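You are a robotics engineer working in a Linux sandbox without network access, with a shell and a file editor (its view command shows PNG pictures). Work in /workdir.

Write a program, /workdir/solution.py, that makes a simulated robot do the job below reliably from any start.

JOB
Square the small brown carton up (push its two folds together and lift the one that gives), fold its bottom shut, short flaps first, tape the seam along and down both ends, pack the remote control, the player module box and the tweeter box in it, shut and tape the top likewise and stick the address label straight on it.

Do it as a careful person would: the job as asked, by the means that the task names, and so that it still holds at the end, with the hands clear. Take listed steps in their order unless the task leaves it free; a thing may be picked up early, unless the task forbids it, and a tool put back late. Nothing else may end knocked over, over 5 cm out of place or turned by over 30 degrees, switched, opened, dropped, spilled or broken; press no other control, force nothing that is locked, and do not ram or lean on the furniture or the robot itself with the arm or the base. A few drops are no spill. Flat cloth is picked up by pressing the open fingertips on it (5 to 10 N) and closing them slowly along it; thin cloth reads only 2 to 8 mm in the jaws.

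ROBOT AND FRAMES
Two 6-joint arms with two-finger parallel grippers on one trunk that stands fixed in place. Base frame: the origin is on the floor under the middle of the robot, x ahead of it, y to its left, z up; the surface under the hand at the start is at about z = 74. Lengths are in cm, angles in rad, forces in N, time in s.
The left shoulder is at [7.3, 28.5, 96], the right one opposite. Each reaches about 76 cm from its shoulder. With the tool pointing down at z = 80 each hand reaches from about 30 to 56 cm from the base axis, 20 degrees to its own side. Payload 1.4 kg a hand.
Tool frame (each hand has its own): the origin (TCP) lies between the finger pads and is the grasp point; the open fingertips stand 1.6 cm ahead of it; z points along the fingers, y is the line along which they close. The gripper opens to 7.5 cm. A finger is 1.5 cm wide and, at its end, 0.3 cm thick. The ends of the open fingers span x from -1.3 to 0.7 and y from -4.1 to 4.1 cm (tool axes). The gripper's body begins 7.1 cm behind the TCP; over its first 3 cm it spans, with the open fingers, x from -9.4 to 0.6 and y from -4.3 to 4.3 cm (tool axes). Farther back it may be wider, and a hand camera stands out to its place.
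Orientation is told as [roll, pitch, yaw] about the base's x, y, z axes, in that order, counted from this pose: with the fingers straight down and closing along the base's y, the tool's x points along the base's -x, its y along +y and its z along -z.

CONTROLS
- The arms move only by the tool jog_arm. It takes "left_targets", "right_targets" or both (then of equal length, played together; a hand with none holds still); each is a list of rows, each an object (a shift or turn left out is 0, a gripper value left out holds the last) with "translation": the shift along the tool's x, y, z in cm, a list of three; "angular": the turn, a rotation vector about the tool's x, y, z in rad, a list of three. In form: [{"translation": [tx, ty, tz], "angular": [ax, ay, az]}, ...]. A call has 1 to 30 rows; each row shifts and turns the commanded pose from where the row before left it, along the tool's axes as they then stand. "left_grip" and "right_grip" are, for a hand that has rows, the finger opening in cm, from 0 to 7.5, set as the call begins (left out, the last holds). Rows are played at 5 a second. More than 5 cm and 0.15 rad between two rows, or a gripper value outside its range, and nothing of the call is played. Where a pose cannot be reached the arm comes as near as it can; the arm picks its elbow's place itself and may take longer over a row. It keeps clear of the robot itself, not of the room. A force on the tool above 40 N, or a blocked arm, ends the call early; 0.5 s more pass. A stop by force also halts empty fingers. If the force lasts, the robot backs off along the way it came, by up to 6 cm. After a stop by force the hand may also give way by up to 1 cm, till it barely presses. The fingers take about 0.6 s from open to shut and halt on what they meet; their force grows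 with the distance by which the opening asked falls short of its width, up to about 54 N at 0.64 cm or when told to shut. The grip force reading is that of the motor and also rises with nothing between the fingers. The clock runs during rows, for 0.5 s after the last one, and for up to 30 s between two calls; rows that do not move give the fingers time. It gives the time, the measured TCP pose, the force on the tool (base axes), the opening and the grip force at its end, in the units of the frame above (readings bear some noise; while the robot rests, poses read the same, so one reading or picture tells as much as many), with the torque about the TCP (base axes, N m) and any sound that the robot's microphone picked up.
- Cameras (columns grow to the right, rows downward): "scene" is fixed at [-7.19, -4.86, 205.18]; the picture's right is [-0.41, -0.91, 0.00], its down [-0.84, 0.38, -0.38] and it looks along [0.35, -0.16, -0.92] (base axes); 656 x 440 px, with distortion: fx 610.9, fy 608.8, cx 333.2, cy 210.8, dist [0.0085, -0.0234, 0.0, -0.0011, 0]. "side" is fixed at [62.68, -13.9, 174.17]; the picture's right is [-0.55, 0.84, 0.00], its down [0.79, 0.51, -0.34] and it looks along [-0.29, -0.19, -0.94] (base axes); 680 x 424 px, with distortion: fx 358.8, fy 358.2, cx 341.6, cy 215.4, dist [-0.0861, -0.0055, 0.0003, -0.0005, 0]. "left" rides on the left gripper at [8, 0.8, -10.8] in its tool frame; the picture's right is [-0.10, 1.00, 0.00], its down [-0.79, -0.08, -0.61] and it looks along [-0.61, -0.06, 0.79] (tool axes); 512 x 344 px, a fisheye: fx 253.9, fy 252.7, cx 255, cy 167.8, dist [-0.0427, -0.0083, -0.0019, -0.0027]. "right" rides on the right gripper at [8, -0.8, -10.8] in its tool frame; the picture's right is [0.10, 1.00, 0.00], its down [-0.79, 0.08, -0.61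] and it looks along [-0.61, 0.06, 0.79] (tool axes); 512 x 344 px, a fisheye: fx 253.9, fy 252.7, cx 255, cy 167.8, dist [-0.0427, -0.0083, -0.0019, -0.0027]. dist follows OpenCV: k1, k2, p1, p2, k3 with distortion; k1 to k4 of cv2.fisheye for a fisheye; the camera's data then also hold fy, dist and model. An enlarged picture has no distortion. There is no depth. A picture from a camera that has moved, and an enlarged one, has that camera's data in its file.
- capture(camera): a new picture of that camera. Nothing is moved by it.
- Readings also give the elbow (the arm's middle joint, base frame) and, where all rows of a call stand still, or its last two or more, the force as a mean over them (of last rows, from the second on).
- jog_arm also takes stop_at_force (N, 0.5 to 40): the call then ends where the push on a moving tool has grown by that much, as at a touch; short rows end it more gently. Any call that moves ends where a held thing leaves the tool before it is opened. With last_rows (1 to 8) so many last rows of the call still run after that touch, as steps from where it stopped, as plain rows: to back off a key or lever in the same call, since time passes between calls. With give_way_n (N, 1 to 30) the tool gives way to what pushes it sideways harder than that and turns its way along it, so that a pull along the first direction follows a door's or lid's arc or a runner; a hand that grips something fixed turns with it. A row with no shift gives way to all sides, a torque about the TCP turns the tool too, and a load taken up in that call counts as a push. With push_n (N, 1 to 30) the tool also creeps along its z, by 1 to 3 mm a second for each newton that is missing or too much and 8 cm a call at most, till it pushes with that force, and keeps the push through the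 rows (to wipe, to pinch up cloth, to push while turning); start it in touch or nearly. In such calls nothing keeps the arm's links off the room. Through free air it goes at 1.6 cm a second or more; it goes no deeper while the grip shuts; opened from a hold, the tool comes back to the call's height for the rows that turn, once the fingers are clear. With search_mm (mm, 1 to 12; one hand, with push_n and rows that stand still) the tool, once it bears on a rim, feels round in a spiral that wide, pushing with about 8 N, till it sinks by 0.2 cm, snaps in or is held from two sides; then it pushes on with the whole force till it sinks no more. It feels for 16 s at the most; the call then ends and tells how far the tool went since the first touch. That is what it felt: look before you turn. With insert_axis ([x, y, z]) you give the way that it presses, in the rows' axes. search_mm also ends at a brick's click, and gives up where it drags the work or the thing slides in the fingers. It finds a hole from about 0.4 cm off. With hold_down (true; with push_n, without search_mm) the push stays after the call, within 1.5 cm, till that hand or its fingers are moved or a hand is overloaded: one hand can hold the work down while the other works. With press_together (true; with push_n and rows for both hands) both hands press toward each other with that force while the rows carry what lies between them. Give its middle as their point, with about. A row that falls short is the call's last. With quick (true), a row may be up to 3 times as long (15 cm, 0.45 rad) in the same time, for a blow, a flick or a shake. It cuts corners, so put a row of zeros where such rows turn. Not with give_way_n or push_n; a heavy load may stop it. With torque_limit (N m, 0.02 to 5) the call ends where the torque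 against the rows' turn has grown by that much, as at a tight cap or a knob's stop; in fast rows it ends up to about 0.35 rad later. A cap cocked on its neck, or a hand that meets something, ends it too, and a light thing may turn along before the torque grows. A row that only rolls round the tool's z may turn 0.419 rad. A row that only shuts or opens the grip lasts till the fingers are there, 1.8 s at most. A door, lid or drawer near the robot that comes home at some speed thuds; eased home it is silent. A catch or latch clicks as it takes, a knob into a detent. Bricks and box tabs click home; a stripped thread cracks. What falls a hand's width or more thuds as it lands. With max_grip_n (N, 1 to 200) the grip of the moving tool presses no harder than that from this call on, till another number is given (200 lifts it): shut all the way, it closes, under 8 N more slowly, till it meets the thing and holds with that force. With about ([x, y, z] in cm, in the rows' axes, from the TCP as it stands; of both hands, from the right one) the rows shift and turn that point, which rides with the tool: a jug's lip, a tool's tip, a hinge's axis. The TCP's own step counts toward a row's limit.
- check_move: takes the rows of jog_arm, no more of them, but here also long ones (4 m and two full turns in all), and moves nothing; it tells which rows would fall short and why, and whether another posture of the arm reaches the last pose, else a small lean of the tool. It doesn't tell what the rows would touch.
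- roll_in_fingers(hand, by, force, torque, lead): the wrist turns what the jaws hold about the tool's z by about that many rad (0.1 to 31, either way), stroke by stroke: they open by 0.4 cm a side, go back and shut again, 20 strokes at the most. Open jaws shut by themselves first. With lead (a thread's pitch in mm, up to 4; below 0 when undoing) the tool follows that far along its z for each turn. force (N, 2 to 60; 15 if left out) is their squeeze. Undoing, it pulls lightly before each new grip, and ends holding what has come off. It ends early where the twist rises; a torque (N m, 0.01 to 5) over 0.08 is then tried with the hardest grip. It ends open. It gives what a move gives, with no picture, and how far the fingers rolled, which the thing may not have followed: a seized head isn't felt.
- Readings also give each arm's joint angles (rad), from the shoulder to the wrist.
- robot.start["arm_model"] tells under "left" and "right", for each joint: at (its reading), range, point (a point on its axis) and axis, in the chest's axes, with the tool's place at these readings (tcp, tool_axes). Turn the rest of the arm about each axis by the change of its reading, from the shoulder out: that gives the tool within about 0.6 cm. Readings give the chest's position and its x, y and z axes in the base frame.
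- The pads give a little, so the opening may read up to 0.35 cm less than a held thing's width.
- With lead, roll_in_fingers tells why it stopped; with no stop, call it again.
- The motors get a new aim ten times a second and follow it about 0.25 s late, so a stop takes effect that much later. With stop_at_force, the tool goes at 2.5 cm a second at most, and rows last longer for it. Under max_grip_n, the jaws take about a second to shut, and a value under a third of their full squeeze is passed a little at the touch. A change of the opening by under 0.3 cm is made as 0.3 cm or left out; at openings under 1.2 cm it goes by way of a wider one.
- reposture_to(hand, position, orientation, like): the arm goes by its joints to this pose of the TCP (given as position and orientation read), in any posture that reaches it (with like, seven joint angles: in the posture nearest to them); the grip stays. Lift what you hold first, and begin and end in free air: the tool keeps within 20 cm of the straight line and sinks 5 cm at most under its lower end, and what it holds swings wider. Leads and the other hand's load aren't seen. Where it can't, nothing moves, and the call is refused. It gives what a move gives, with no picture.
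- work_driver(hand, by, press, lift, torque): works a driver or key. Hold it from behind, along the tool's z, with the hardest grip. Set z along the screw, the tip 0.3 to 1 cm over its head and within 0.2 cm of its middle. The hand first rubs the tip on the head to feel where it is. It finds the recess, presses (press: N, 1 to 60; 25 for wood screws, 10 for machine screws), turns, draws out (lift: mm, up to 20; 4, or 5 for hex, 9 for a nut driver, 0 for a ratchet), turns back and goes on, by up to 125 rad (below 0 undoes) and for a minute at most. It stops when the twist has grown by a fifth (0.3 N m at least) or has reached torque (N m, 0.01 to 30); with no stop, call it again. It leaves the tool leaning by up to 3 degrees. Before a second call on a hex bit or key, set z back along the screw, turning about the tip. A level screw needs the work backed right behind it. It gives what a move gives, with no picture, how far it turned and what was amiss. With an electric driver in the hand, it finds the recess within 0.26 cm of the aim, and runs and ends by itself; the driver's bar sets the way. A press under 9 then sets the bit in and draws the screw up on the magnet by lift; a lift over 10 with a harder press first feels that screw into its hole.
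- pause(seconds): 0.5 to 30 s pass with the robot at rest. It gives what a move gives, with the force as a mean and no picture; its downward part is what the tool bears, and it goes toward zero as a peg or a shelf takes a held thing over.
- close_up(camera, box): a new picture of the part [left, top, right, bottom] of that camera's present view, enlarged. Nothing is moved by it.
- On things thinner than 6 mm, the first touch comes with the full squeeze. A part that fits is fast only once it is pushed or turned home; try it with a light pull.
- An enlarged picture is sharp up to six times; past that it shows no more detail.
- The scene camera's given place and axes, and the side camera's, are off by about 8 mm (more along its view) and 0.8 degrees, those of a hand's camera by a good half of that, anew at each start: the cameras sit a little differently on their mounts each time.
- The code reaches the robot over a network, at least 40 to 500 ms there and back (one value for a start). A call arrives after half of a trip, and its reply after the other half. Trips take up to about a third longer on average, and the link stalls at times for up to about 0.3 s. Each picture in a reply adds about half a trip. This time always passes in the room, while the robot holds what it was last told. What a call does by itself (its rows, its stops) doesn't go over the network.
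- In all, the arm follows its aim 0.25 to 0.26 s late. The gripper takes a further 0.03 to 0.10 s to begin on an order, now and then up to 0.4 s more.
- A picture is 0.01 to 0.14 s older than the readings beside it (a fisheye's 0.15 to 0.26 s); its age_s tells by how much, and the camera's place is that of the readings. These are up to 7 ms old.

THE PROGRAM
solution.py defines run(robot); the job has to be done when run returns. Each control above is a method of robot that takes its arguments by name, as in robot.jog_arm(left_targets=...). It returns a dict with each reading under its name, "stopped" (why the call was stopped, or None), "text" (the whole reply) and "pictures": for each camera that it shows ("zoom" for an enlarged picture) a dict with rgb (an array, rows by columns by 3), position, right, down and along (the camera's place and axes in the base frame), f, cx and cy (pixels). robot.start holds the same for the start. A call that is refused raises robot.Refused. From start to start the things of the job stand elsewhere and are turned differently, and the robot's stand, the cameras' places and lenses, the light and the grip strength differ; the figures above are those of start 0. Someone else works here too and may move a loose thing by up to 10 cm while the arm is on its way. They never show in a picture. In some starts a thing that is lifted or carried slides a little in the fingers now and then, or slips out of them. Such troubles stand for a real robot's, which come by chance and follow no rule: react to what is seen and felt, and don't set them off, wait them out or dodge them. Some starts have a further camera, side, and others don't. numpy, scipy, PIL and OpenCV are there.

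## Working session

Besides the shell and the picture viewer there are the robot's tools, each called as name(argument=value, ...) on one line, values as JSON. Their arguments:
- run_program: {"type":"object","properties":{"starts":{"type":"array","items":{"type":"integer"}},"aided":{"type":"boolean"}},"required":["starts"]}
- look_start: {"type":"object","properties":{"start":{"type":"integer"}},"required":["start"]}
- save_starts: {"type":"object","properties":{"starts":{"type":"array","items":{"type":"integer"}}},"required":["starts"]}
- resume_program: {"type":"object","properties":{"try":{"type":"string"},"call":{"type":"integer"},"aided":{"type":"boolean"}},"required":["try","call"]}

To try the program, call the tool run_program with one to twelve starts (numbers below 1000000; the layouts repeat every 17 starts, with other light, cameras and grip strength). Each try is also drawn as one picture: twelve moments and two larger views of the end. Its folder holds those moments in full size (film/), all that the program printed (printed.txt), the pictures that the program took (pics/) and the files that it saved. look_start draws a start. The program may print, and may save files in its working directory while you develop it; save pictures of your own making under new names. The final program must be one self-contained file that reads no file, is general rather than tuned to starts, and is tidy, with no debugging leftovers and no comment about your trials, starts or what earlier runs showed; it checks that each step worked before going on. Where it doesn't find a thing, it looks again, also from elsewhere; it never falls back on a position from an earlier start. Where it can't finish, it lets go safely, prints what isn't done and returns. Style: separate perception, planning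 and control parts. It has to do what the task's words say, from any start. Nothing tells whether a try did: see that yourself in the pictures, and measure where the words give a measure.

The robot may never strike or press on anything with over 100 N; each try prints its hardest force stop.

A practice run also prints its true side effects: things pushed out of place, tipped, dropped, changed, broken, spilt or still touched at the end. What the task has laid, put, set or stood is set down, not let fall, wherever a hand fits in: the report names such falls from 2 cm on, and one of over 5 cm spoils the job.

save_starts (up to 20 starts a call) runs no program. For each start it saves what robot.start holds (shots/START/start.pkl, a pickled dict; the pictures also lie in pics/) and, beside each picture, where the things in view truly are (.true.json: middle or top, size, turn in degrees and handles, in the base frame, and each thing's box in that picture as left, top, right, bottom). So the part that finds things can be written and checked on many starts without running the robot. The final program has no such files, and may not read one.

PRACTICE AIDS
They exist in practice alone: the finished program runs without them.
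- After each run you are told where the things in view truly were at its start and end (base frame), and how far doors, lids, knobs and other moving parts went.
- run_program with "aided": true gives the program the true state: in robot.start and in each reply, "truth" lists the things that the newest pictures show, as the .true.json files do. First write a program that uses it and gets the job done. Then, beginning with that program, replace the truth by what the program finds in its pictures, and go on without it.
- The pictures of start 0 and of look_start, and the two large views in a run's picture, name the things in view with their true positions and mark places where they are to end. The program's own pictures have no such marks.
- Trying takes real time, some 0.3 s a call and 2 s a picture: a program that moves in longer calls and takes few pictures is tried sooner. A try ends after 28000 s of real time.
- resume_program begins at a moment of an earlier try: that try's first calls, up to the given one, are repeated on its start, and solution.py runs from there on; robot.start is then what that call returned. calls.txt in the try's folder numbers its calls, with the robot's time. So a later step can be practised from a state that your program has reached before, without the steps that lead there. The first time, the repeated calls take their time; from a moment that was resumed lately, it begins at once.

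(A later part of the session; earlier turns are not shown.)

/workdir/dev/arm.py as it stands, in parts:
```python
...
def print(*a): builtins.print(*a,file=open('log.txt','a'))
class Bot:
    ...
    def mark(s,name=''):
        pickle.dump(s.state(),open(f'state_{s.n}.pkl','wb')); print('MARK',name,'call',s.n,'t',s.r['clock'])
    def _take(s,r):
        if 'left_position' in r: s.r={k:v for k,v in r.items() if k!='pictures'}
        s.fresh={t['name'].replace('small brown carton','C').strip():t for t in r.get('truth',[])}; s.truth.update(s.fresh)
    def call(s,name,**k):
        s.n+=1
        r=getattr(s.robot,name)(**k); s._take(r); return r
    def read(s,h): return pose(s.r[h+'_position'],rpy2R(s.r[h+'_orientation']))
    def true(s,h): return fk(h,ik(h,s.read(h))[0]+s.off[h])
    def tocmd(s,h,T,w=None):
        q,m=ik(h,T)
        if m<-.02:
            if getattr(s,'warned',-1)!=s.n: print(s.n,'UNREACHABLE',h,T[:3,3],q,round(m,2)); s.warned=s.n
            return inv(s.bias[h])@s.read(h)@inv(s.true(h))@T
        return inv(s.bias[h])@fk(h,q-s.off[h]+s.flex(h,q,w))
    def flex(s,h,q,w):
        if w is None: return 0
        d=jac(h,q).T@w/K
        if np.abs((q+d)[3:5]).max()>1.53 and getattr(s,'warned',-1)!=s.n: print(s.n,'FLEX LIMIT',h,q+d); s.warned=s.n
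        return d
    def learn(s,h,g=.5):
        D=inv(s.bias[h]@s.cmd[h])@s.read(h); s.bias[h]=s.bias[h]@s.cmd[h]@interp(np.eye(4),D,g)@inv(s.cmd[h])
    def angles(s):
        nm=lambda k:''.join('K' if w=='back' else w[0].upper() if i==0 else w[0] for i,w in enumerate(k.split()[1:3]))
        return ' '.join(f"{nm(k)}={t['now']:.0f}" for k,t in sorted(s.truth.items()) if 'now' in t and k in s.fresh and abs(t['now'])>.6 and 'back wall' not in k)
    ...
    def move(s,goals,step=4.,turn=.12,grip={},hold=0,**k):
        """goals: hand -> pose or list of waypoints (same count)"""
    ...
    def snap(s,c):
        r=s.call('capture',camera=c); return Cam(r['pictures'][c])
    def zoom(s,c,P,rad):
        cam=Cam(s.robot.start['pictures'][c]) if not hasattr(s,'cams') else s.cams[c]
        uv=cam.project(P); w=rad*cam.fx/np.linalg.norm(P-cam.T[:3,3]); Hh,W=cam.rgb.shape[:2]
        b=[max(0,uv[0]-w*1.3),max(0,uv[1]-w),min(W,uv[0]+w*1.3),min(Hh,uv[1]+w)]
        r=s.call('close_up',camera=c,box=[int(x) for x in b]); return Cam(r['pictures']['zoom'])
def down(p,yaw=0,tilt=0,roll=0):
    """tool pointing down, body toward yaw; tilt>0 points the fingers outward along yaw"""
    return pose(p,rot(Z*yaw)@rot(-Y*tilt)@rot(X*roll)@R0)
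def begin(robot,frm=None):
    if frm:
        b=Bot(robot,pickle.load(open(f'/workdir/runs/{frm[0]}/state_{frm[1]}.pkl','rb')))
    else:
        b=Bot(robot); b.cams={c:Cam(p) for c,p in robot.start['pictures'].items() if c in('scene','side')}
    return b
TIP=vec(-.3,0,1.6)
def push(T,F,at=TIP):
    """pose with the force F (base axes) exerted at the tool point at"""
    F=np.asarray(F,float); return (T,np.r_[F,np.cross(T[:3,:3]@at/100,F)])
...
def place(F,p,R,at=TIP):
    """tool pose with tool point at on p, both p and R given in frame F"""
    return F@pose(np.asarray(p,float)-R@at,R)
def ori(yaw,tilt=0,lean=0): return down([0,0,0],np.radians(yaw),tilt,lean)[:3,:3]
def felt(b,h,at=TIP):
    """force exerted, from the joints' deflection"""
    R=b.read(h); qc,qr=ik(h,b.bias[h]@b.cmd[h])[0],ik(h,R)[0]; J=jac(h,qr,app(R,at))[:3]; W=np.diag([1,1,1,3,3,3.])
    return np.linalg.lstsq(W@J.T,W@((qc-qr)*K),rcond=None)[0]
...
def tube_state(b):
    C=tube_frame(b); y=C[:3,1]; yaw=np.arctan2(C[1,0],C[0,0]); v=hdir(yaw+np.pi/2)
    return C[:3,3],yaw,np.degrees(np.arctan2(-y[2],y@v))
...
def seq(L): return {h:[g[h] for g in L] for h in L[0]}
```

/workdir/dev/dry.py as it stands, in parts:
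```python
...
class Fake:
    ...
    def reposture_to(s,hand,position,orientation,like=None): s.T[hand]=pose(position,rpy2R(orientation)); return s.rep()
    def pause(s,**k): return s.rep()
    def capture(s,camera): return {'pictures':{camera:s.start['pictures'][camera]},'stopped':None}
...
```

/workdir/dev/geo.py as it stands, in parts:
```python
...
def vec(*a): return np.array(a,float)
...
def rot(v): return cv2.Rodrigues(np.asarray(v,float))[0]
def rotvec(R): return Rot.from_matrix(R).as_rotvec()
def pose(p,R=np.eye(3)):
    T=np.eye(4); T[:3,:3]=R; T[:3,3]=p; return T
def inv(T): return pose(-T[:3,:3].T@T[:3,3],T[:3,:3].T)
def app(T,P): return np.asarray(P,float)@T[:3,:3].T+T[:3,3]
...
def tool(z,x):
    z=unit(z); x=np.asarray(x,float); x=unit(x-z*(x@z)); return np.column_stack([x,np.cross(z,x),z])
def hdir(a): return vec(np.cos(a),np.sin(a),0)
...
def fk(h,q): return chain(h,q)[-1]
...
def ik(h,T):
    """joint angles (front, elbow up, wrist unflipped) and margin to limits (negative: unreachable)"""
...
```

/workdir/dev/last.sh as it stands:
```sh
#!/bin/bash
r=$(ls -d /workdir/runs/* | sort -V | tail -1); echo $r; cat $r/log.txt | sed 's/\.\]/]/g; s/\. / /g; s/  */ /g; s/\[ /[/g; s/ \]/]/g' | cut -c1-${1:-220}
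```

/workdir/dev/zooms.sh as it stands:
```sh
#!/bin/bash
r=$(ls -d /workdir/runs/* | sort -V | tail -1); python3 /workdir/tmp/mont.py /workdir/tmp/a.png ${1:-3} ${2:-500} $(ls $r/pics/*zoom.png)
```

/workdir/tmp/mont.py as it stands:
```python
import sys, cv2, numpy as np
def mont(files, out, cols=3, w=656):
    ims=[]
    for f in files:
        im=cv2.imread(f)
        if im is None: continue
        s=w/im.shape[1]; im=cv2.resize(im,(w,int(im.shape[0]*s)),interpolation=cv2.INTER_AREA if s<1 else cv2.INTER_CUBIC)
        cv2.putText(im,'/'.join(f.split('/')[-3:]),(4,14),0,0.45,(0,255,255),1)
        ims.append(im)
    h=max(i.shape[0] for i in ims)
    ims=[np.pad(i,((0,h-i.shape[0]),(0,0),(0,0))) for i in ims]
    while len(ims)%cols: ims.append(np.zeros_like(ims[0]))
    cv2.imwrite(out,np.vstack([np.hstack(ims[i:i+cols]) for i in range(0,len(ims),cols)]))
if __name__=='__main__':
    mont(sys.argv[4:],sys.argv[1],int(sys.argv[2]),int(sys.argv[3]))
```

```bash
cd /workdir; dev/last.sh; dev/zooms.sh 2 600
```

```text
/workdir/runs/027_start12
99 UNREACHABLE right [49.53 -3.92 102.8] [0.39 1 0.24 1.62 -0.37 0.44] -0.28
101 0 [40.4 -2.5 85.9] -91 roll 90 Kb=-2 Kt=1 Fb=1 Ft=2 Lb=62 Lw=91 Rb=62 Rw=91 [-1.5 -8.1 10.6] [2.8 7.2 10.8] [10.3 3.6 -19.2] [-10.1 1.1 -15.8]
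103 15 [40.4 -2.5 85.9] -91 roll 90 Kb=-2 Kt=1 Fb=1 Ft=2 Lb=62 Lw=91 Rb=62 Rw=91 [-1.7 -4.3 10.2] [2.9 3.4 9.2] [9.4 5.4 -17.6] [-9.7 -1.2 -15.5]
105 30 [40.4 -2.5 85.9] -91 roll 90 Kb=-2 Kt=1 Fb=1 Ft=2 Lb=62 Lw=91 Rb=62 Rw=91 [-2.2 -3.4 9.1] [3.2 2.2 8.1] [9.3 5.2 -18.1] [-10 -1.2 -16.1]
107 45 [40.4 -2.5 85.9] -91 roll 90 Kb=-2 Kt=1 Fb=1 Ft=2 Lb=62 Lw=91 Rb=62 Rw=91 [-2.5 -2.8 7.6] [3.5 1.5 6.6] [8.7 4.6 -18.1] [-10.1 -1 -16.4]
109 60 [40.4 -2.5 85.9] -91 roll 90 Kb=-2 Kt=1 Fb=1 Ft=2 Lb=62 Lw=91 Rb=62 Rw=91 [-2.8 -2.8 6.1] [3.7 1.2 5.2] [8.7 4.3 -18.8] [-10.4 -0.6 -16.9]
111 75 [40.4 -2.5 85.9] -91 roll 90 Kb=-2 Kt=1 Fb=1 Ft=2 Lb=62 Lw=91 Rb=62 Rw=91 [-3 -3.4 4.5] [3.7 1.4 3.7] [8.6 4 -19.6] [-10.4 0 -17.3]
113 90 [40.5 -2.7 85.9] -91 roll 90 Kb=-2 Fb=1 Ft=1 Lb=62 Lt=1 Lw=90 Rb=62 Rw=90 [-3.1 -4 2.7] [3.6 2 2.7] [8.5 3.1 -19.5] [-10.6 1 -18.2]
115 100 [40.6 -2.8 85.9] -91 roll 90 Kb=-2 Kt=1 Ft=1 Lb=66 Lw=87 Rb=66 Rw=87 [-2.8 -4.4 2.1] [3.4 2.7 2] [8.5 2.7 -20.7] [-10.7 1.8 -18.4]
MARK call 116 t 194.2
116 UNREACHABLE right [46.06 -3.83 103.57] [0.42 0.96 0.24 1.65 -0.36 0.47] -0.12
118 free [40.6 -2.8 85.9] -91 roll 90 Kb=-2 Kt=1 Ft=1 Lb=66 Lw=87 Rb=62 Rw=87 [-1.8 -7.3 15.1] [2.7 5.9 13.9] [7.6 1.8 -14] [-6.4 1 -9.1]
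MARK call 119 t 199.4
```

View /workdir/tmp/a.png

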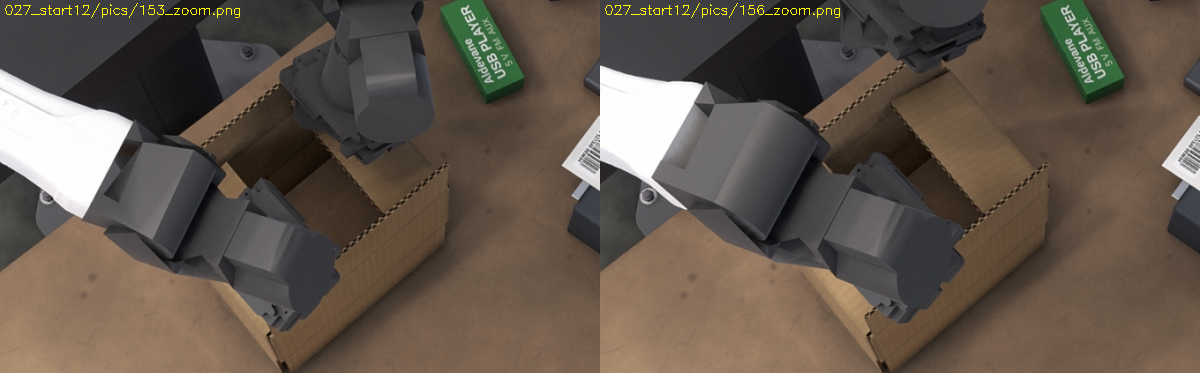

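```bash
cd /workdir; tail -22 runs/027_start12/calls.txt | cut -c1-260 | head -8; python3 - <<'EOF'
import pickle
s=pickle.load(open('/workdir/runs/027_start12/state_116.pkl','rb'))
print(s['r']['text'][:1500])
EOF
```

```text
98 176.6 s capture
99 177.2 s capture
100 179.6 s jog_arm
101 180.0 s capture
102 182.3 s jog_arm
103 182.7 s capture
104 184.2 s jog_arm
105 184.6 s captureTraceback (most recent call last):
  File "<stdin>", line 2, in <module>
ModuleNotFoundError: No module named 'geo'
```

```bash
cd /workdir; PYTHONPATH=dev python3 - <<'EOF'
import pickle
s=pickle.load(open('/workdir/runs/027_start12/state_116.pkl','rb'))
print(s['r']['text'][:1200])
s=pickle.load(open('/workdir/runs/027_start12/state_119.pkl','rb'))
print(s['r']['text'][:700])
EOF
python3 tmp/mont.py tmp/a.png 3 512 $(ls runs/027_start12/pics/*.png | grep -v -E "000_|side|zoom" | head -6)
```

```text
Traceback (most recent call last):
  File "<stdin>", line 2, in <module>
  File "/workdir/dev/geo.py", line 1, in <module>
    import numpy as np, cv2
ModuleNotFoundError: No module named 'cv2'
Traceback (most recent call last):
  File "/workdir/tmp/mont.py", line 15, in <module>
    mont(sys.argv[4:],sys.argv[1],int(sys.argv[2]),int(sys.argv[3]))
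    ~~~~^^^^^^^^^^^^^^^^^^^^^^^^^^^^^^^^^^^^^^^^^^^^^^^^^^^^^^^^^^^^
  File "/workdir/tmp/mont.py", line 10, in mont
    h=max(i.shape[0] for i in ims)
ValueError: max() iterable argument is empty
```

```bash
cd /workdir; echo $PYTHONPATH; python3 - <<'EOF'
import pickle,sys; sys.path.insert(0,'dev')
from arm import *
import builtins; print=builtins.print
s=pickle.load(open('/workdir/runs/027_start12/state_116.pkl','rb'))
print(s['r']['text'][:1100])
for h in H: print(h,s['cmd'][h][:3,3],s['aim'][h][:3,3],s['r'][h+'_position'])
s=pickle.load(open('/workdir/runs/026_start12/state_98.pkl','rb'))
for h in H: print(h,s['cmd'][h][:3,3],s['aim'][h][:3,3],s['r'][h+'_position'])
EOF
sed -n 96,104p runs/027_start12/calls.txt; head -3 runs/027_start12/calls.txt; cat runs/027_start12/printed.txt | head
```

```text
clock: 194.2
left_position: [35.88, 1.9, 94.07]
left_orientation: [-0.339, -0.014, -0.077]
left_ft_force: [-1.5, 0.9, 1.9]
left_torque: [0.06, -0.07, 0.0]
left_grip_width: 0.0
left_grip_force: 39.5
left_joint angles: [0.586, 0.511, 0.0, 1.377, 1.072, 1.283, 0.534]
left_elbow: [18.4, 21.71, 118.99]
right_position: [42.35, -6.77, 94.23]
right_orientation: [0.421, -0.115, -0.098]
right_ft_force: [4.7, 2.4, 2.7]
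right_torque: [-0.05, 0.08, -0.04]
right_grip_width: 0.0
right_grip_force: 42.7
right_joint angles: [0.4, 0.482, 0.0, 1.429, 0.923, 1.257, 0.524]
right_elbow: [19.1, -24.39, 119.41]
left joints allow a turn about the tool's z of: [2.618, -1.571]
right joints allow a turn about the tool's z of: [1.571, -2.618]
chest position: [0.01, 0.0, 96.01]
chest axes: [[1.0, 0.0, 0.0], [0.0, 1.0, 0.0], [0.0, 0.0, 1.0]]
left [37.25  1.   88.71] [38.56 -1.26 91.53] [35.88, 1.9, 94.07]
right [41.29 -5.06 89.33] [41.46 -3.72 91.53] [42.35, -6.77, 94.23]
left [ 40.34   7.24 103.09] [ 40.31   6.39 103.57] [40.18, 7.1, 103.06]
right [ 39.76 -11.88 103.54] [ 39.95 -11.77 103.57] [39.81, -11.99, 103.62]
96 171.8 s capture
97 176.1 s jog_arm
98 176.6 s capture
99 177.2 s capture
100 179.6 s jog_arm
101 180.0 s capture
102 182.3 s jog_arm
103 182.7 s capture
104 184.2 s jog_arm
1 1.6 s jog_arm
2 2.0 s capture
3 5.3 s jog_arm
```

```bash
cd /workdir; python3 - <<'EOF'
s=open('dev/arm.py').read()
s=s.replace("""r=getattr(s.robot,name)(**k); s._take(r); return r""","""r=getattr(s.robot,name)(**k); s._take(r)
        extra=[l for l in r.get('text','').splitlines() if l.strip() and not l.startswith(('clock','left_','right_','chest','left joints','right joints','truth','truly'))]
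        if extra and name not in('capture','close_up'): print(s.n,'TEXT',' / '.join(extra)[:400])
        return r""")
s+='''
def check(b,goals):
    a={}
    for h,T in goals.items():
        T=T[0] if isinstance(T,tuple) else T
        D=inv(b.cmd[h])@b.tocmd(h,T); a[h+'_targets']=[{'translation':D[:3,3].tolist(),'angular':rotvec(D[:3,:3]).tolist()}]
    return b.call('check_move',**a)
'''
open('dev/arm.py','w').write(s)
s=open('dev/dry.py').read()
s=s.replace("    def pause(","    def check_move(s,**k): return {'stopped':None}\n    def pause(")
open('dev/dry.py','w').write(s)
EOF
cat > solution.py <<'EOF'
import sys; sys.path.insert(0,'/workdir/dev'); sys.dont_write_bytecode=True
from arm import *
FROM=('026_start12',98)
def run(robot):
    b=begin(robot,FROM)
    b.snap('side'); c,yaw,a=tube_state(b); F=pose([*c[:2],74+11.9+4.9],rot(Z*yaw)); u,v=F[:3,0],F[:3,1]
    def show(t):
        b.snap('side'); c,yw,a=tube_state(b)
        print(b.n,t,c.round(1),round(np.degrees(yw)),'roll',round(a),b.angles(),*[app(inv(F),app(b.true(h),TIP)).round(1) for h in H],*[(felt(b,h)@rot(Z*yaw)).round(1) for h in H])
    def long(th,r=5.6,out=0,f=0,dz=0,lean=.65,du=.5):
        t=np.radians(th); return {h:push(place(F,[s*du,s*(7.15-r*np.sin(t)+(.9+out)*np.cos(t)),dz+r*np.cos(t)+(.3+out)*np.sin(t)],ori(90,.3,s*lean)),f*(-s*np.cos(t)*v-np.sin(t)*Z)) for h,s in(('left',-1),('right',1))}
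    for lean in (.3,.45,.65):
        for th in (0,90): print('lean',lean,th); check(b,long(th,lean=lean,dz=3))
    b.move(long(0,out=1.5,dz=4),step=2); show('above')
    b.move(seq([long(0,out=1.5),long(0,f=2)]),step=2); show(0)
    if np.linalg.norm(felt(b,'left'))>10: return
    for a in (15,30,45,60,75,90,100):
        b.move(long(a,f=6),step=1); show(a)
    b.zoom('side',F[:3,3],16); b.mark()
    b.move(seq([long(a) for a in (90,75,60,45,30)]+[long(20,dz=5)]),step=1.5); show('free'); b.zoom('side',F[:3,3],16); b.mark()
EOF
python3 dev/dry.py 12 2>&1 | grep -E "UNRE|FLEX|Error"
```

```text
(no output)
```

resume_program(try="026_start12", call=98, aided=true)

```text
start 12: the program ran to its end; ended at 206 s after 29 calls; force stops 0; side effects: none; picture: runs/028_start12/film.png
truly, at the start (base frame, cm): remote control middle [46.0, 34.4, 74.9], turned -169.0 degrees; small brown carton inside top [45.6, 2.7, 81.3], turned -110.0 degrees; player module box middle [35.8, 23.0, 75.4], turned 163.0 degrees; tweeter box middle [35.4, 35.7, 75.8], turned 145.0 degrees; address label middle [55.7, 22.3, 81.5], turned -79.0 degrees; small brown carton back bottom flap middle [37.0, -9.1, 75.1], turned to 0.0 degrees (shut 90.0, open 0.0); small brown carton right bottom flap middle [36.4, -12.1, 74.4], turned to -0.0 degrees (shut 90.0, open 0.0); small brown carton front bottom flap middle [41.7, 4.1, 74.2], turned to 0.0 degrees (shut 90.0, open 0.0); small brown carton left bottom flap middle [43.1, 6.8, 74.8], turned to 0.0 degrees (shut 90.0, open 0.0); small brown carton back wall middle [44.9, -11.9, 75.1], turned to 178.0 degrees (shut 90.0, open 0.0); small brown carton left wall middle [50.6, 4.1, 74.8], turned to 2.0 degrees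 (shut 90.0, open 0.0); label feeder middle [58.9, 22.9, 77.7], turned -79.0 degrees; small brown carton back top flap middle [52.8, -14.7, 75.1], turned to 0.0 degrees (shut 90.0, open 0.0); small brown carton front top flap middle [57.5, -1.5, 74.2], turned to 0.0 degrees (shut 90.0, open 0.0); small brown carton left top flap middle [58.2, 1.4, 74.8], turned to 0.0 degrees (shut 90.0, open 0.0); red tape gun middle [39.8, -39.8, 76.9], turned 7.0 degrees
truly, at the end (base frame, cm): small brown carton middle [37.8, -2.0, 85.9], turned -104.0 degrees; remote control middle [46.0, 34.4, 74.9], turned -169.0 degrees; small brown carton inside top [44.8, -3.7, 90.1], turned -104.0 degrees; player module box middle [35.8, 23.0, 75.4], turned 163.0 degrees; tweeter box middle [35.4, 35.7, 75.8], turned 145.0 degrees; address label middle [55.7, 22.3, 81.5], turned -79.0 degrees; small brown carton front bottom flap middle [37.9, -2.0, 94.3], turned to 0.6 degrees (shut 90.0, open 0.0); small brown carton back bottom flap middle [51.7, -5.3, 94.2], turned to 1.1 degrees (shut 90.0, open 0.0); small brown carton right bottom flap middle [43.1, -10.5, 92.0], turned to 61.8 degrees (shut 90.0, open 0.0); small brown carton left bottom flap middle [46.5, 3.2, 92.0], turned to 61.4 degrees (shut 90.0, open 0.0); small brown carton back wall middle [51.8, -5.4, 85.9], turned to 90.1 degrees (shut 90.0, open 0.0); small brown carton right wall middle [42.4, -13.6, 85.9], turned to 89.9 degrees (shut 90.0, open 0.0); small brown carton left wall middle [47.2, 6.2, 85.9], turned to 89.9 degrees (shut 90.0, open 0.0); small brown carton front top flap middle [37.5, -1.9, 77.5], turned to -4.8 degrees (shut 90.0, open 0.0); small brown carton back top flap middle [51.3, -5.2, 77.5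], turned to 7.4 degrees (shut 90.0, open 0.0); small brown carton right top flap middle [42.4, -13.6, 77.9], turned to -0.0 degrees (shut 90.0, open 0.0)
truly, parts that move: small brown carton back bottom flap turns from 90 (shut) to 0 (open) degrees: 0 at the start, -1.5 to 6.2 on the way, 1.1 at the end; small brown carton right bottom flap turns from 90 (shut) to 0 (open) degrees: -0 at the start, -0 to 62.5 on the way, 61.8 at the end; small brown carton front bottom flap turns from 90 (shut) to 0 (open) degrees: 0 at the start, 0 to 6.2 on the way, 0.6 at the end; small brown carton left bottom flap turns from 90 (shut) to 0 (open) degrees: 0 at the start, 0 to 62.3 on the way, 61.4 at the end; small brown carton back wall turns from 90 (shut) to 0 (open) degrees: 178 at the start, 88.7 to 178 on the way, 90.1 at the end; small brown carton left wall turns from 90 (shut) to 0 (open) degrees: 2 at the start, 2 to 91.3 on the way, 89.9 at the end; small brown carton back top flap turns from 90 (shut) to 0 (open) degrees: 0 at the start, 0 to 19.3 on the way, 7.4 at the end; small brown carton front top flap turns from 90 (shut) to 0 (open) degrees: 0 at the start, -18.5 to 2 on the way, -4.8 at the end
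```

```bash
cd /workdir; dev/last.sh 420; dev/zooms.sh 2 600
```

```text
/workdir/runs/028_start12
lean 0.3 0
100 TEXT every row is in reach
lean 0.3 90
101 TEXT right hand would fall short: row 1 (row 1: the arm would meet the other arm; short by 0.5 cm and 0.017 rad; another posture of the arm reaches the last pose)
lean 0.45 0
102 TEXT every row is in reach
lean 0.45 90
103 TEXT every row is in reach
lean 0.65 0
104 TEXT every row is in reach
lean 0.65 90
105 TEXT every row is in reach
107 above [40.4 -2.5 85.9] -91 roll 90 Kb=-2 Kt=1 Fb=1 Ft=2 Lb=62 Lw=91 Rb=62 Rw=91 [-0.5 -9.4 9.4] [0.8 9.6 9.3] [-0.4 -0.4 0.7] [-0.5 -0.1 0.3]
109 0 [39.8 -2.4 85.9] -92 roll 90 Kb=5 Kt=1 Fb=5 Ft=1 Lb=62 Lw=90 Rb=62 Rw=90 [-0.5 -7.6 5.7] [0.6 7.8 5.2] [-0.2 1.3 0.1] [0.1 -1.8 0.8]
111 15 [40 -2.7 85.9] -94 roll 90 Kb=6 Kt=1 Fb=6 Lb=62 Lw=90 Rb=62 Rw=90 [-0.6 -7.2 5.7] [1.2 7.6 5.1] [1 7.1 -3.2] [-1 -7.4 -0.7]
113 30 [40 -2.8 85.9] -94 roll 90 Kb=6 Kt=1 Fb=6 Lb=62 Lw=90 Rb=62 Rw=90 [-0.5 -7.1 5.8] [1.4 7.8 5.1] [2.6 8.9 -7.5] [-0.9 -9.2 -2]
115 45 [40.2 -2.8 85.9] -95 roll 90 Kb=6 Kt=2 Fb=6 Ft=-1 Lb=62 Lw=90 Rb=62 Rw=90 [-0.5 -7 5.8] [1.5 8 5.1] [5 10.2 -12.5] [-0.9 -10.3 -3.7]
117 60 [40.4 -2.8 85.9] -94 roll 90 Kb=6 Kt=3 Fb=6 Ft=-2 Lb=62 Lw=90 Rb=62 Rw=90 [-0.4 -6.9 5.8] [1.5 8.4 5.1] [7.9 10.8 -17.6] [-1.4 -10.3 -5.9]
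119 75 [40.9 -2.9 85.9] -94 roll 90 Kb=6 Kt=8 Fb=6 Ft=-6 Lb=62 Lw=90 Rb=62 Rw=90 [-0.3 -6.4 5.4] [1.6 9.1 5.2] [10 10 -21.3] [-2.1 -10 -7.9]
121 90 [41.8 -2.9 85.7] -94 roll 90 Kb=6 Kt=16 Fb=6 Ft=-14 Lb=62 Lw=90 Rb=62 Rw=90 [-0.1 -5.6 5.2] [1.6 10.2 5.1] [12.3 9 -24.6] [-2.2 -10 -8.9]
123 100 [42.3 -3.2 85.6] -95 roll 90 Kb=6 Kt=19 Fb=6 Ft=-18 Lb=62 Lw=90 Rb=62 Rw=90 [0.1 -5.2 5] [1.8 10.7 4.9] [14 8.3 -26.6] [-3.4 -8.5 -10.1]
MARK call 124 t 199.3
126 free [44.8 -3.7 85.9] -104 roll 90 Kb=1 Kt=7 Ft=-5 Lb=61 Lw=90 Rb=62 Rw=90 [-0.4 -6.1 10.1] [1 6.3 10.2] [-0.9 -0.2 1.1] [-1 -0.2 -0]
MARK call 127 t 204.7
```

```bash
cd /workdir
cat > solution.py <<'EOF'
import sys; sys.path.insert(0,'/workdir/dev'); sys.dont_write_bytecode=True
from arm import *
FROM=('026_start12',98)
def run(robot):
    b=begin(robot,FROM)
    b.snap('side'); c,yaw,a=tube_state(b); F=pose([*c[:2],74+11.9+4.9],rot(Z*yaw)); u,v=F[:3,0],F[:3,1]
    def show(t):
        b.snap('side'); c,yw,a=tube_state(b)
        print(b.n,t,c.round(1),round(np.degrees(yw)),'roll',round(a),b.angles(),*[app(inv(F),app(b.true(h),TIP)).round(1) for h in H],*[(felt(b,h)@rot(Z*yaw)).round(1) for h in H])
    def long(s,du,lean,th,r=5.8,out=0,f=0,dz=0,fz=0,tilt=.3):
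        t=np.radians(th); return push(place(F,[du,s*(7.15-r*np.sin(t)+(.9+out)*np.cos(t)),dz+r*np.cos(t)+(.3+out)*np.sin(t)],ori(90,tilt,lean)),f*(-s*np.cos(t)*v-np.sin(t)*Z)-fz*Z)
    def blade(z,f=0,dv=0,du=0,a=47):
        a=np.radians(a); return push(place(F,[6+du,dv,z],tool([np.sin(a),0,-np.cos(a)],X+Z),vec(-1.2,0,1.6)),-f*Z,vec(-5,0,-2.7))
    b.move({'right':long(-1,6,.6,0,out=3,dz=8)})
    b.move({'left':[blade(12,du=-3),blade(5)]}); show('above')
    b.move({'left':blade(1.5,3)},step=1); show('touch')
    b.move({'left':blade(-.3,7)},step=1); show('flat')
    b.move({'left':blade(-.3,7,2),'right':[long(-1,6,.6,0,out=2,dz=3),long(-1,6,.6,0,out=1)]},step=2); show('aside')
    cam=b.snap('right'); b.zoom('side',F[:3,3],16); b.zoom('scene',F[:3,3],16); b.mark()
    for a in (15,30,42):
        b.move({'right':long(-1,6,.6,a,f=min(a/5,6),fz=2)},step=1); show(a)
    b.move({'left':[blade(5,0,2,-2),blade(14,0,2,-8)]},step=2); show('blade gone')
    for a in (60,75,90):
        b.move({'right':long(-1,6,.6,a,f=7,fz=2)},step=1); show(a)
    b.zoom('side',F[:3,3],16); b.mark()
EOF
python3 dev/dry.py 12 2>&1 | grep -E "UNRE|FLEX|Error"
```

```text
100 UNREACHABLE left [ 40.39  -5.15 104.77] [-0.52  0.37  1.49  0.81  0.7  -2.24] -0.18
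102 UNREACHABLE left [40.31 -8.15 97.77] [-0.59  0.46  1.64  0.52  0.67 -2.32] -0.26
104 UNREACHABLE left [40.31 -8.15 94.27] [-0.59  0.51  1.72  0.4   0.67 -2.32] -0.26
106 UNREACHABLE left [40.31 -8.15 92.47] [-0.59  0.54  1.75  0.33  0.67 -2.32] -0.26
117 UNREACHABLE left [42.31 -8.2  92.47] [-0.56  0.6   1.65  0.39  0.68 -2.29] -0.23
```

```bash
cd /workdir; cat > solution.py <<'EOF'
import sys; sys.path.insert(0,'/workdir/dev'); sys.dont_write_bytecode=True
from arm import *
FROM=('026_start12',98)
def run(robot):
    b=begin(robot,FROM)
    b.snap('side'); c,yaw,a=tube_state(b); F=pose([*c[:2],74+11.9+4.9],rot(Z*yaw)); u,v=F[:3,0],F[:3,1]
    def show(t):
        b.snap('side'); c,yw,a=tube_state(b)
        print(b.n,t,c.round(1),round(np.degrees(yw)),'roll',round(a),b.angles(),*[app(inv(F),app(b.true(h),TIP)).round(1) for h in H],*[(felt(b,h)@rot(Z*yaw)).round(1) for h in H])
    def long(s,du,lean,th,r=5.8,out=0,f=0,dz=0,fz=0,tilt=.3):
        t=np.radians(th); return push(place(F,[du,s*(7.15-r*np.sin(t)+(.9+out)*np.cos(t)),dz+r*np.cos(t)+(.3+out)*np.sin(t)],ori(90,tilt,lean)),f*(-s*np.cos(t)*v-np.sin(t)*Z)-fz*Z)
    def at(p,f=0,tilt=.2,lean=0,yaw=90): return push(place(F,p,ori(yaw,tilt,lean)),-f*Z)
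    b.move({'left':[at([-7,0,6],lean=-.6),at([-6.9,0,1.6],1,lean=-.6),at([-6.4,0,-.3],7,lean=-.6)],'right':at([8,0,11],lean=.2)},grip={'right':7.5},step=2); show('left flat')
    b.move({'right':[at([.7,.8,8],tilt=.12),at([.7,.8,3.6],tilt=.12)]},step=2); show('above'); b.snap('right')
    b.move({'right':[at([.7,.8,2.7],2,tilt=.12),at([.2,.8,1.3],4,tilt=.12),at([0,.8,-.4],6,tilt=.12)]},step=1); show('both'); b.snap('right')
    b.move({'right':at([0,.8,-.6],9,tilt=.12),'left':[at([-7,0,3],lean=-.6),at([-11,-4,10],lean=-.6,tilt=.3)]},step=2); show('left off')
    b.move({'left':[long(-1,-6,-.6,0,out=2,dz=4,tilt=.5),long(-1,-6,-.6,0,out=1,tilt=.5)]},step=2); show('at near')
    b.zoom('side',F[:3,3],16); b.mark()
    for a in (15,30,50):
        b.move({'left':long(-1,-6,-.6,a,f=min(a/5,6),fz=2,tilt=.5)},step=1); show(a)
    b.move({'right':[at([0,1.5,5],tilt=.2),at([5,4,11],lean=.3,tilt=.35)]},step=2); show('holder gone')
    b.move({'left':[long(-1,-6,-.6,a,f=7,fz=2,tilt=.5) for a in (65,80,92)]},step=1); show('near shut')
    b.move({'right':[long(1,3,.6,0,out=2,dz=3,tilt=.4),long(1,3,.6,0,out=1,tilt=.4)]},step=2,grip={'right':0}); show('at far'); b.mark()
    for a in (15,30,50,70,92):
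        b.move({'right':long(1,3,.6,a,f=min(a/5,6),fz=2,tilt=.4)},step=1); show(a)
    b.zoom('side',F[:3,3],16); b.mark()
EOF
python3 dev/dry.py 12 2>&1 | grep -E "UNRE|FLEX|Error"
```

```text
101 UNREACHABLE right [ 40.74  -3.21 100.35] [0.62 0.98 0.24 1.82 0.07 0.65] -0.29
```

```bash
cd /workdir; python3 - <<'EOF'
s=open('dev/arm.py').read()
old=s[s.index("    def tocmd("):s.index("    def flex(")]
new='''    def tocmd(s,h,T,w=None):
        T0=T
        for k in range(60):
            q,m=ik(h,T); qc=q-s.off[h]+s.flex(h,q,w); ax=hdir(q[0]+np.pi/2)
            if qc[3]>1.52 or q[2]<.3: d=-ax
            elif qc[3]<-1.52: d=ax
            elif abs(qc[5])>2.04: d=-np.sign(qc[5])*T[:3,2]
            else: break
            p=app(T,TIP); R=rot(d*.015)@T[:3,:3]; T=pose(p-R@TIP,R)
        if k and getattr(s,'warned',-1)!=s.n: print(s.n,'UNREACHABLE, turned',round(k*.015,2),h,T0[:3,3],ik(h,T0)[0]); s.warned=s.n
        return inv(s.bias[h])@fk(h,qc)
'''
s=s.replace(old,new).replace("""        if np.abs((q+d)[3:5]).max()>1.53 and getattr(s,'warned',-1)!=s.n: print(s.n,'FLEX LIMIT',h,q+d); s.warned=s.n
""","")
open('dev/arm.py','w').write(s)
EOF
python3 dev/dry.py 12 2>&1 | grep -E "UNRE|FLEX|Error"
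```

```text
101 UNREACHABLE, turned 0.09 right [ 40.74  -3.21 100.35] [0.62 0.98 0.24 1.82 0.07 0.65]
```

resume_program(try="026_start12", call=98, aided=true)

```text
start 12: the program ran to its end; ended at 224 s after 37 calls; force stops 0; side effects: pk carton back bottom is still touched; pk carton right bottom is still touched; picture: runs/029_start12/film.png
truly, at the start (base frame, cm): remote control middle [46.0, 34.4, 74.9], turned -169.0 degrees; small brown carton inside top [45.6, 2.7, 81.3], turned -110.0 degrees; player module box middle [35.8, 23.0, 75.4], turned 163.0 degrees; tweeter box middle [35.4, 35.7, 75.8], turned 145.0 degrees; address label middle [55.7, 22.3, 81.5], turned -79.0 degrees; small brown carton back bottom flap middle [37.0, -9.1, 75.1], turned to 0.0 degrees (shut 90.0, open 0.0); small brown carton right bottom flap middle [36.4, -12.1, 74.4], turned to -0.0 degrees (shut 90.0, open 0.0); small brown carton front bottom flap middle [41.7, 4.1, 74.2], turned to 0.0 degrees (shut 90.0, open 0.0); small brown carton left bottom flap middle [43.1, 6.8, 74.8], turned to 0.0 degrees (shut 90.0, open 0.0); small brown carton back wall middle [44.9, -11.9, 75.1], turned to 178.0 degrees (shut 90.0, open 0.0); small brown carton left wall middle [50.6, 4.1, 74.8], turned to 2.0 degrees (shut 90.0, open 0.0); label feeder middle [58.9, 22.9, 77.7], turned -79.0 degrees; small brown carton back top flap middle [52.8, -14.7, 75.1], turned to 0.0 degrees (shut 90.0, open 0.0); small brown carton front top flap middle [57.5, -1.5, 74.2], turned to 0.0 degrees (shut 90.0, open 0.0); small brown carton left top flap middle [58.2, 1.4, 74.8], turned to 0.0 degrees (shut 90.0, open 0.0); red tape gun middle [39.8, -39.8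, 76.9], turned 7.0 degrees
truly, at the end (base frame, cm): small brown carton middle [36.6, -1.4, 86.4], turned -122.0 degrees; remote control middle [46.0, 34.4, 74.9], turned -169.0 degrees; small brown carton inside top [42.8, -5.3, 90.4], turned -122.0 degrees; player module box middle [35.8, 23.0, 75.4], turned 163.0 degrees; tweeter box middle [35.4, 35.7, 75.8], turned 145.0 degrees; address label middle [55.7, 22.3, 81.5], turned -79.0 degrees; small brown carton right bottom flap middle [39.3, -11.2, 90.6], turned to 90.1 degrees (shut 90.0, open 0.0); small brown carton front bottom flap middle [36.9, -1.6, 94.8], turned to 1.2 degrees (shut 90.0, open 0.0); small brown carton back bottom flap middle [48.8, -9.7, 94.3], turned to -1.3 degrees (shut 90.0, open 0.0); small brown carton right wall middle [37.2, -14.1, 86.2], turned to 87.4 degrees (shut 90.0, open 0.0); small brown carton back wall middle [48.5, -9.5, 85.9], turned to 92.6 degrees (shut 90.0, open 0.0); small brown carton left bottom flap middle [46.3, 0.5, 92.3], turned to 61.5 degrees (shut 90.0, open 0.0); small brown carton left wall middle [47.9, 3.2, 86.1], turned to 87.4 degrees (shut 90.0, open 0.0); small brown carton front top flap middle [36.3, -1.3, 78.0], turned to 0.1 degrees (shut 90.0, open 0.0); small brown carton right top flap middle [36.9, -14.0, 78.2], turned to -0.0 degrees (shut 90.0, open 0.0); small brown carton back top flap middle [48.1, -9.3, 77.5], turned to 1.9 degrees (shut 90.0, open 0.0)
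truly, parts that move: small brown carton back bottom flap turns from 90 (shut) to 0 (open) degrees: 0 at the start, -2.9 to 0 on the way, -1.3 at the end; small brown carton right bottom flap turns from 90 (shut) to 0 (open) degrees: -0 at the start, -0 to 97 on the way, 90.1 at the end; small brown carton front bottom flap turns from 90 (shut) to 0 (open) degrees: 0 at the start, 0 to 13 on the way, 1.2 at the end; small brown carton left bottom flap turns from 90 (shut) to 0 (open) degrees: 0 at the start, 0 to 106.8 on the way, 61.5 at the end; small brown carton back wall turns from 90 (shut) to 0 (open) degrees: 178 at the start, 87.4 to 178 on the way, 92.6 at the end; small brown carton left wall turns from 90 (shut) to 0 (open) degrees: 2 at the start, 2 to 92.6 on the way, 87.4 at the end; small brown carton back top flap turns from 90 (shut) to 0 (open) degrees: 0 at the start, 0 to 3.7 on the way, 1.9 at the end; small brown carton front top flap turns from 90 (shut) to 0 (open) degrees: 0 at the start, -0.6 to 2 on the way, 0.1 at the end
```

```bash
cd /workdir; dev/last.sh 420; python3 tmp/mont.py tmp/a.png 2 600 $(ls runs/029*/pics/*.png | grep -E "right|zoom" | grep -v 000_)
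```

```text
/workdir/runs/029_start12
101 left flat [40.4 -2.5 85.9] -91 roll 90 Kb=-2 Kt=1 Fb=1 Ft=2 Lb=107 Lt=1 Lw=91 Rb=62 Rw=91 [-6.9 -0.2 -1.1] [8.1 0.1 11] [-0 -0.3 -5.3] [-0.2 -0.1 0]
101 UNREACHABLE, turned 0.09 right [40.74 -3.21 100.35] [0.62 0.98 0.24 1.82 0.07 0.65]
103 above [40.4 -2.5 85.9] -91 roll 90 Kb=-2 Kt=1 Fb=1 Ft=2 Lb=107 Lt=1 Lw=91 Rb=62 Rw=91 [-6.9 -0.2 -1.1] [0.8 1 3.8] [-0 -0.3 -5.3] [-0.2 -0.3 -0.7]
106 both [40.6 -2.5 85.9] -91 roll 90 Kb=-3 Kt=1 Fb=1 Ft=2 Lb=107 Lt=1 Lw=90 Rb=90 Rw=90 [-6.9 -0.2 -1.1] [0.2 1.2 -0.2] [0 -0.3 -5.3] [-0.5 -0.6 -6.8]
109 left off [40.7 -2.4 85.9] -91 roll 90 Kb=-3 Kt=2 Fb=1 Ft=1 Lb=92 Lw=90 Rb=92 Rw=90 [-10.8 -3.8 9.8] [0.1 1.4 -0.4] [-1.2 -0.7 1.4] [-0.4 -0.8 -9.7]
111 at near [40.7 -2.4 85.9] -91 roll 90 Kb=-3 Kt=2 Fb=1 Ft=1 Lb=92 Lw=90 Rb=92 Rw=90 [-6 -9 5.8] [0.1 1.4 -0.4] [0 -0.1 0.1] [-0.4 -0.8 -9.7]
MARK call 112 t 194.3
114 15 [40.9 -2.4 85.9] -91 roll 90 Kb=-3 Kt=4 Fb=6 Lb=93 Lw=90 Rb=92 Rw=90 [-6.5 -6.3 5.1] [0.1 1.6 -0.4] [0.1 1.9 -1.5] [-0.4 -1 -9.5]
116 30 [42.2 -2.4 85.9] -97 roll 90 Kb=-1 Kt=4 Fb=9 Lb=96 Lw=92 Rb=96 Rw=92 [-6.8 -4 4.5] [0.1 2 -0.8] [-0.3 2.3 -2.3] [-0.3 -1.6 -8]
118 50 [42.6 -2.4 85.9] -100 roll 90 Kb=-1 Kt=3 Fb=13 Lb=97 Lw=93 Rb=97 Rw=93 [-7.3 -3.3 2.2] [0 2.1 -0.9] [-0.2 1.8 -2.5] [-0.2 -1.8 -7.6]
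120 holder gone [43 -3 85.9] -107 roll 90 Kb=-1 Kt=1 Fb=2 Lb=62 Lt=1 Lw=92 Rb=62 Rw=92 [-7.5 -3.1 1.9] [5.1 4.1 10.7] [-0.1 1.1 -1.6] [0 -0.3 0.8]
122 near shut [44.7 -4.1 85.9] -114 roll 90 Kb=-1 Fb=2 Lb=62 Lt=1 Lw=92 Rb=62 Rw=92 [-8.2 -3.7 -3.2] [5.1 4.1 10.7] [1.3 0.3 -4.4] [0 -0.3 0.9]
124 at far [44.7 -4.1 85.9] -114 roll 90 Kb=-1 Kt=2 Fb=2 Lb=62 Lt=1 Lw=92 Rb=62 Rw=92 [-8.2 -3.7 -3.2] [3.1 9.3 5.2] [1.4 0.3 -4.4] [0.7 -0.8 1.5]
MARK call 124 t 211.2
126 15 [44.7 -4.1 85.9] -114 roll 90 Kb=-1 Fb=2 Lb=62 Lt=1 Lw=92 Rb=62 Rw=92 [-8.2 -3.7 -3.2] [3.6 4.2 3.3] [1.3 0.3 -4.4] [0.2 -0.5 1.1]
128 30 [43.1 -4.8 85.9] -121 roll 90 Kb=-1 Fb=2 Lb=62 Lt=1 Lw=92 Rb=68 Rw=92 [-8.2 -3.7 -3.4] [3.9 1 1.9] [0.9 0 -3.4] [0.4 -1 0.5]
130 50 [41.8 -5.6 85.9] -122 roll 90 Kb=-1 Fb=2 Lb=62 Lt=1 Lw=92 Rb=77 Rw=92 [-8.2 -3.7 -3.4] [4.2 -0.1 0.7] [0.9 -0 -3.3] [0.3 -1.2 -0.9]
132 70 [41.8 -5.6 85.9] -122 roll 90 Kb=-1 Fb=2 Lb=62 Lt=1 Lw=91 Rb=83 Rw=91 [-8.2 -3.7 -3.5] [4 0.1 -0.1] [0.8 -0.1 -3.2] [0.2 -1.2 -3.4]
134 92 [42.6 -5.4 86.2] -122 roll 92 Kb=-1 Kt=2 Fb=1 Lb=62 Lw=87 Rb=90 Rw=87 [-8.2 -3.7 -3.5] [4 1.7 -0.8] [0.8 -0.1 -3.2] [-1.2 -1 -6.3]
MARK call 135 t 222.8
```

View /workdir/tmp/a.png

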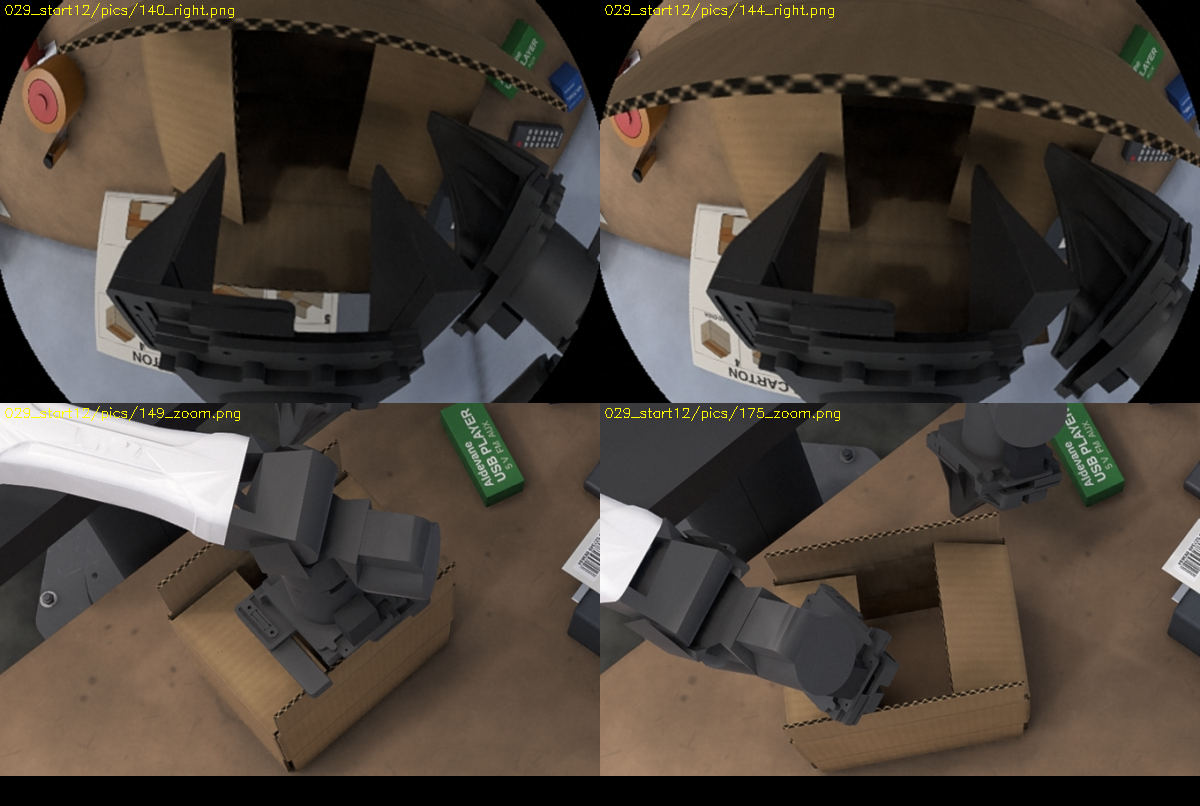

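```bash
cd /workdir
cat > solution.py <<'EOF'
import sys; sys.path.insert(0,'/workdir/dev'); sys.dont_write_bytecode=True
from arm import *
FROM=('029_start12',112)
def run(robot):
    b=begin(robot,FROM)
    b.snap('side'); c,yaw,a=tube_state(b); F=pose([40.4,-2.5,74+11.9+4.9],rot(Z*np.radians(-91))); u,v=F[:3,0],F[:3,1]
    def show(t):
        b.snap('side'); c,yw,a=tube_state(b)
        print(b.n,t,c.round(1),round(np.degrees(yw)),'roll',round(a),b.angles(),*[app(inv(F),app(b.true(h),TIP)).round(1) for h in H],*[(felt(b,h)@rot(Z*yaw)).round(1) for h in H])
    def at(p,f=0,tilt=.2,lean=0,yaw=90,fv=0): return push(place(F,p,ori(yaw,tilt,lean)),-f*Z+fv*v)
    def long(s,du,lean,th,r=5.8,out=0,f=0,dz=0,fz=0,tilt=.3):
        t=np.radians(th); return push(place(F,[du,s*(7.15-r*np.sin(t)+(.9+out)*np.cos(t)),dz+r*np.cos(t)+(.3+out)*np.sin(t)],ori(90,tilt,lean)),f*(-s*np.cos(t)*v-np.sin(t)*Z)-fz*Z)
    b.move({'left':long(-1,-8,-.6,0,out=5,tilt=.5)})
    for fv in (-2,-4,-6,-8): b.move({'right':at([0,.8,-.6],9,tilt=.12,fv=fv)},hold=2); show(fv)
    b.call('pause',seconds=4); show('wait')
    for fv in (0,4,0): b.move({'right':at([0,.8,-.6],9,tilt=.12,fv=fv)},hold=2); show(fv)
    c,yaw,a=tube_state(b); F=pose([*c[:2],74+11.9+4.9],rot(Z*yaw)); u,v=F[:3,0],F[:3,1]; hv=app(inv(F),app(b.true('right'),TIP))[1]
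    b.move({'left':long(-1,-1.5,-.9,0,out=1.5,tilt=.55)},step=2); show('at near')
    for a in (15,30,45):
        f=min(a/5,6); b.move({'left':long(-1,-1.5,-.9,a,f=f,fz=2,tilt=.55),'right':at([0,hv,-.6],10,tilt=.12,fv=-f*np.cos(np.radians(a)))},step=1); show(a)
    b.zoom('side',F[:3,3],16); b.mark()
EOF
python3 dev/dry.py 12 2>&1 | grep -E "UNRE|FLEX|Error"
```

```text
(no output)
```

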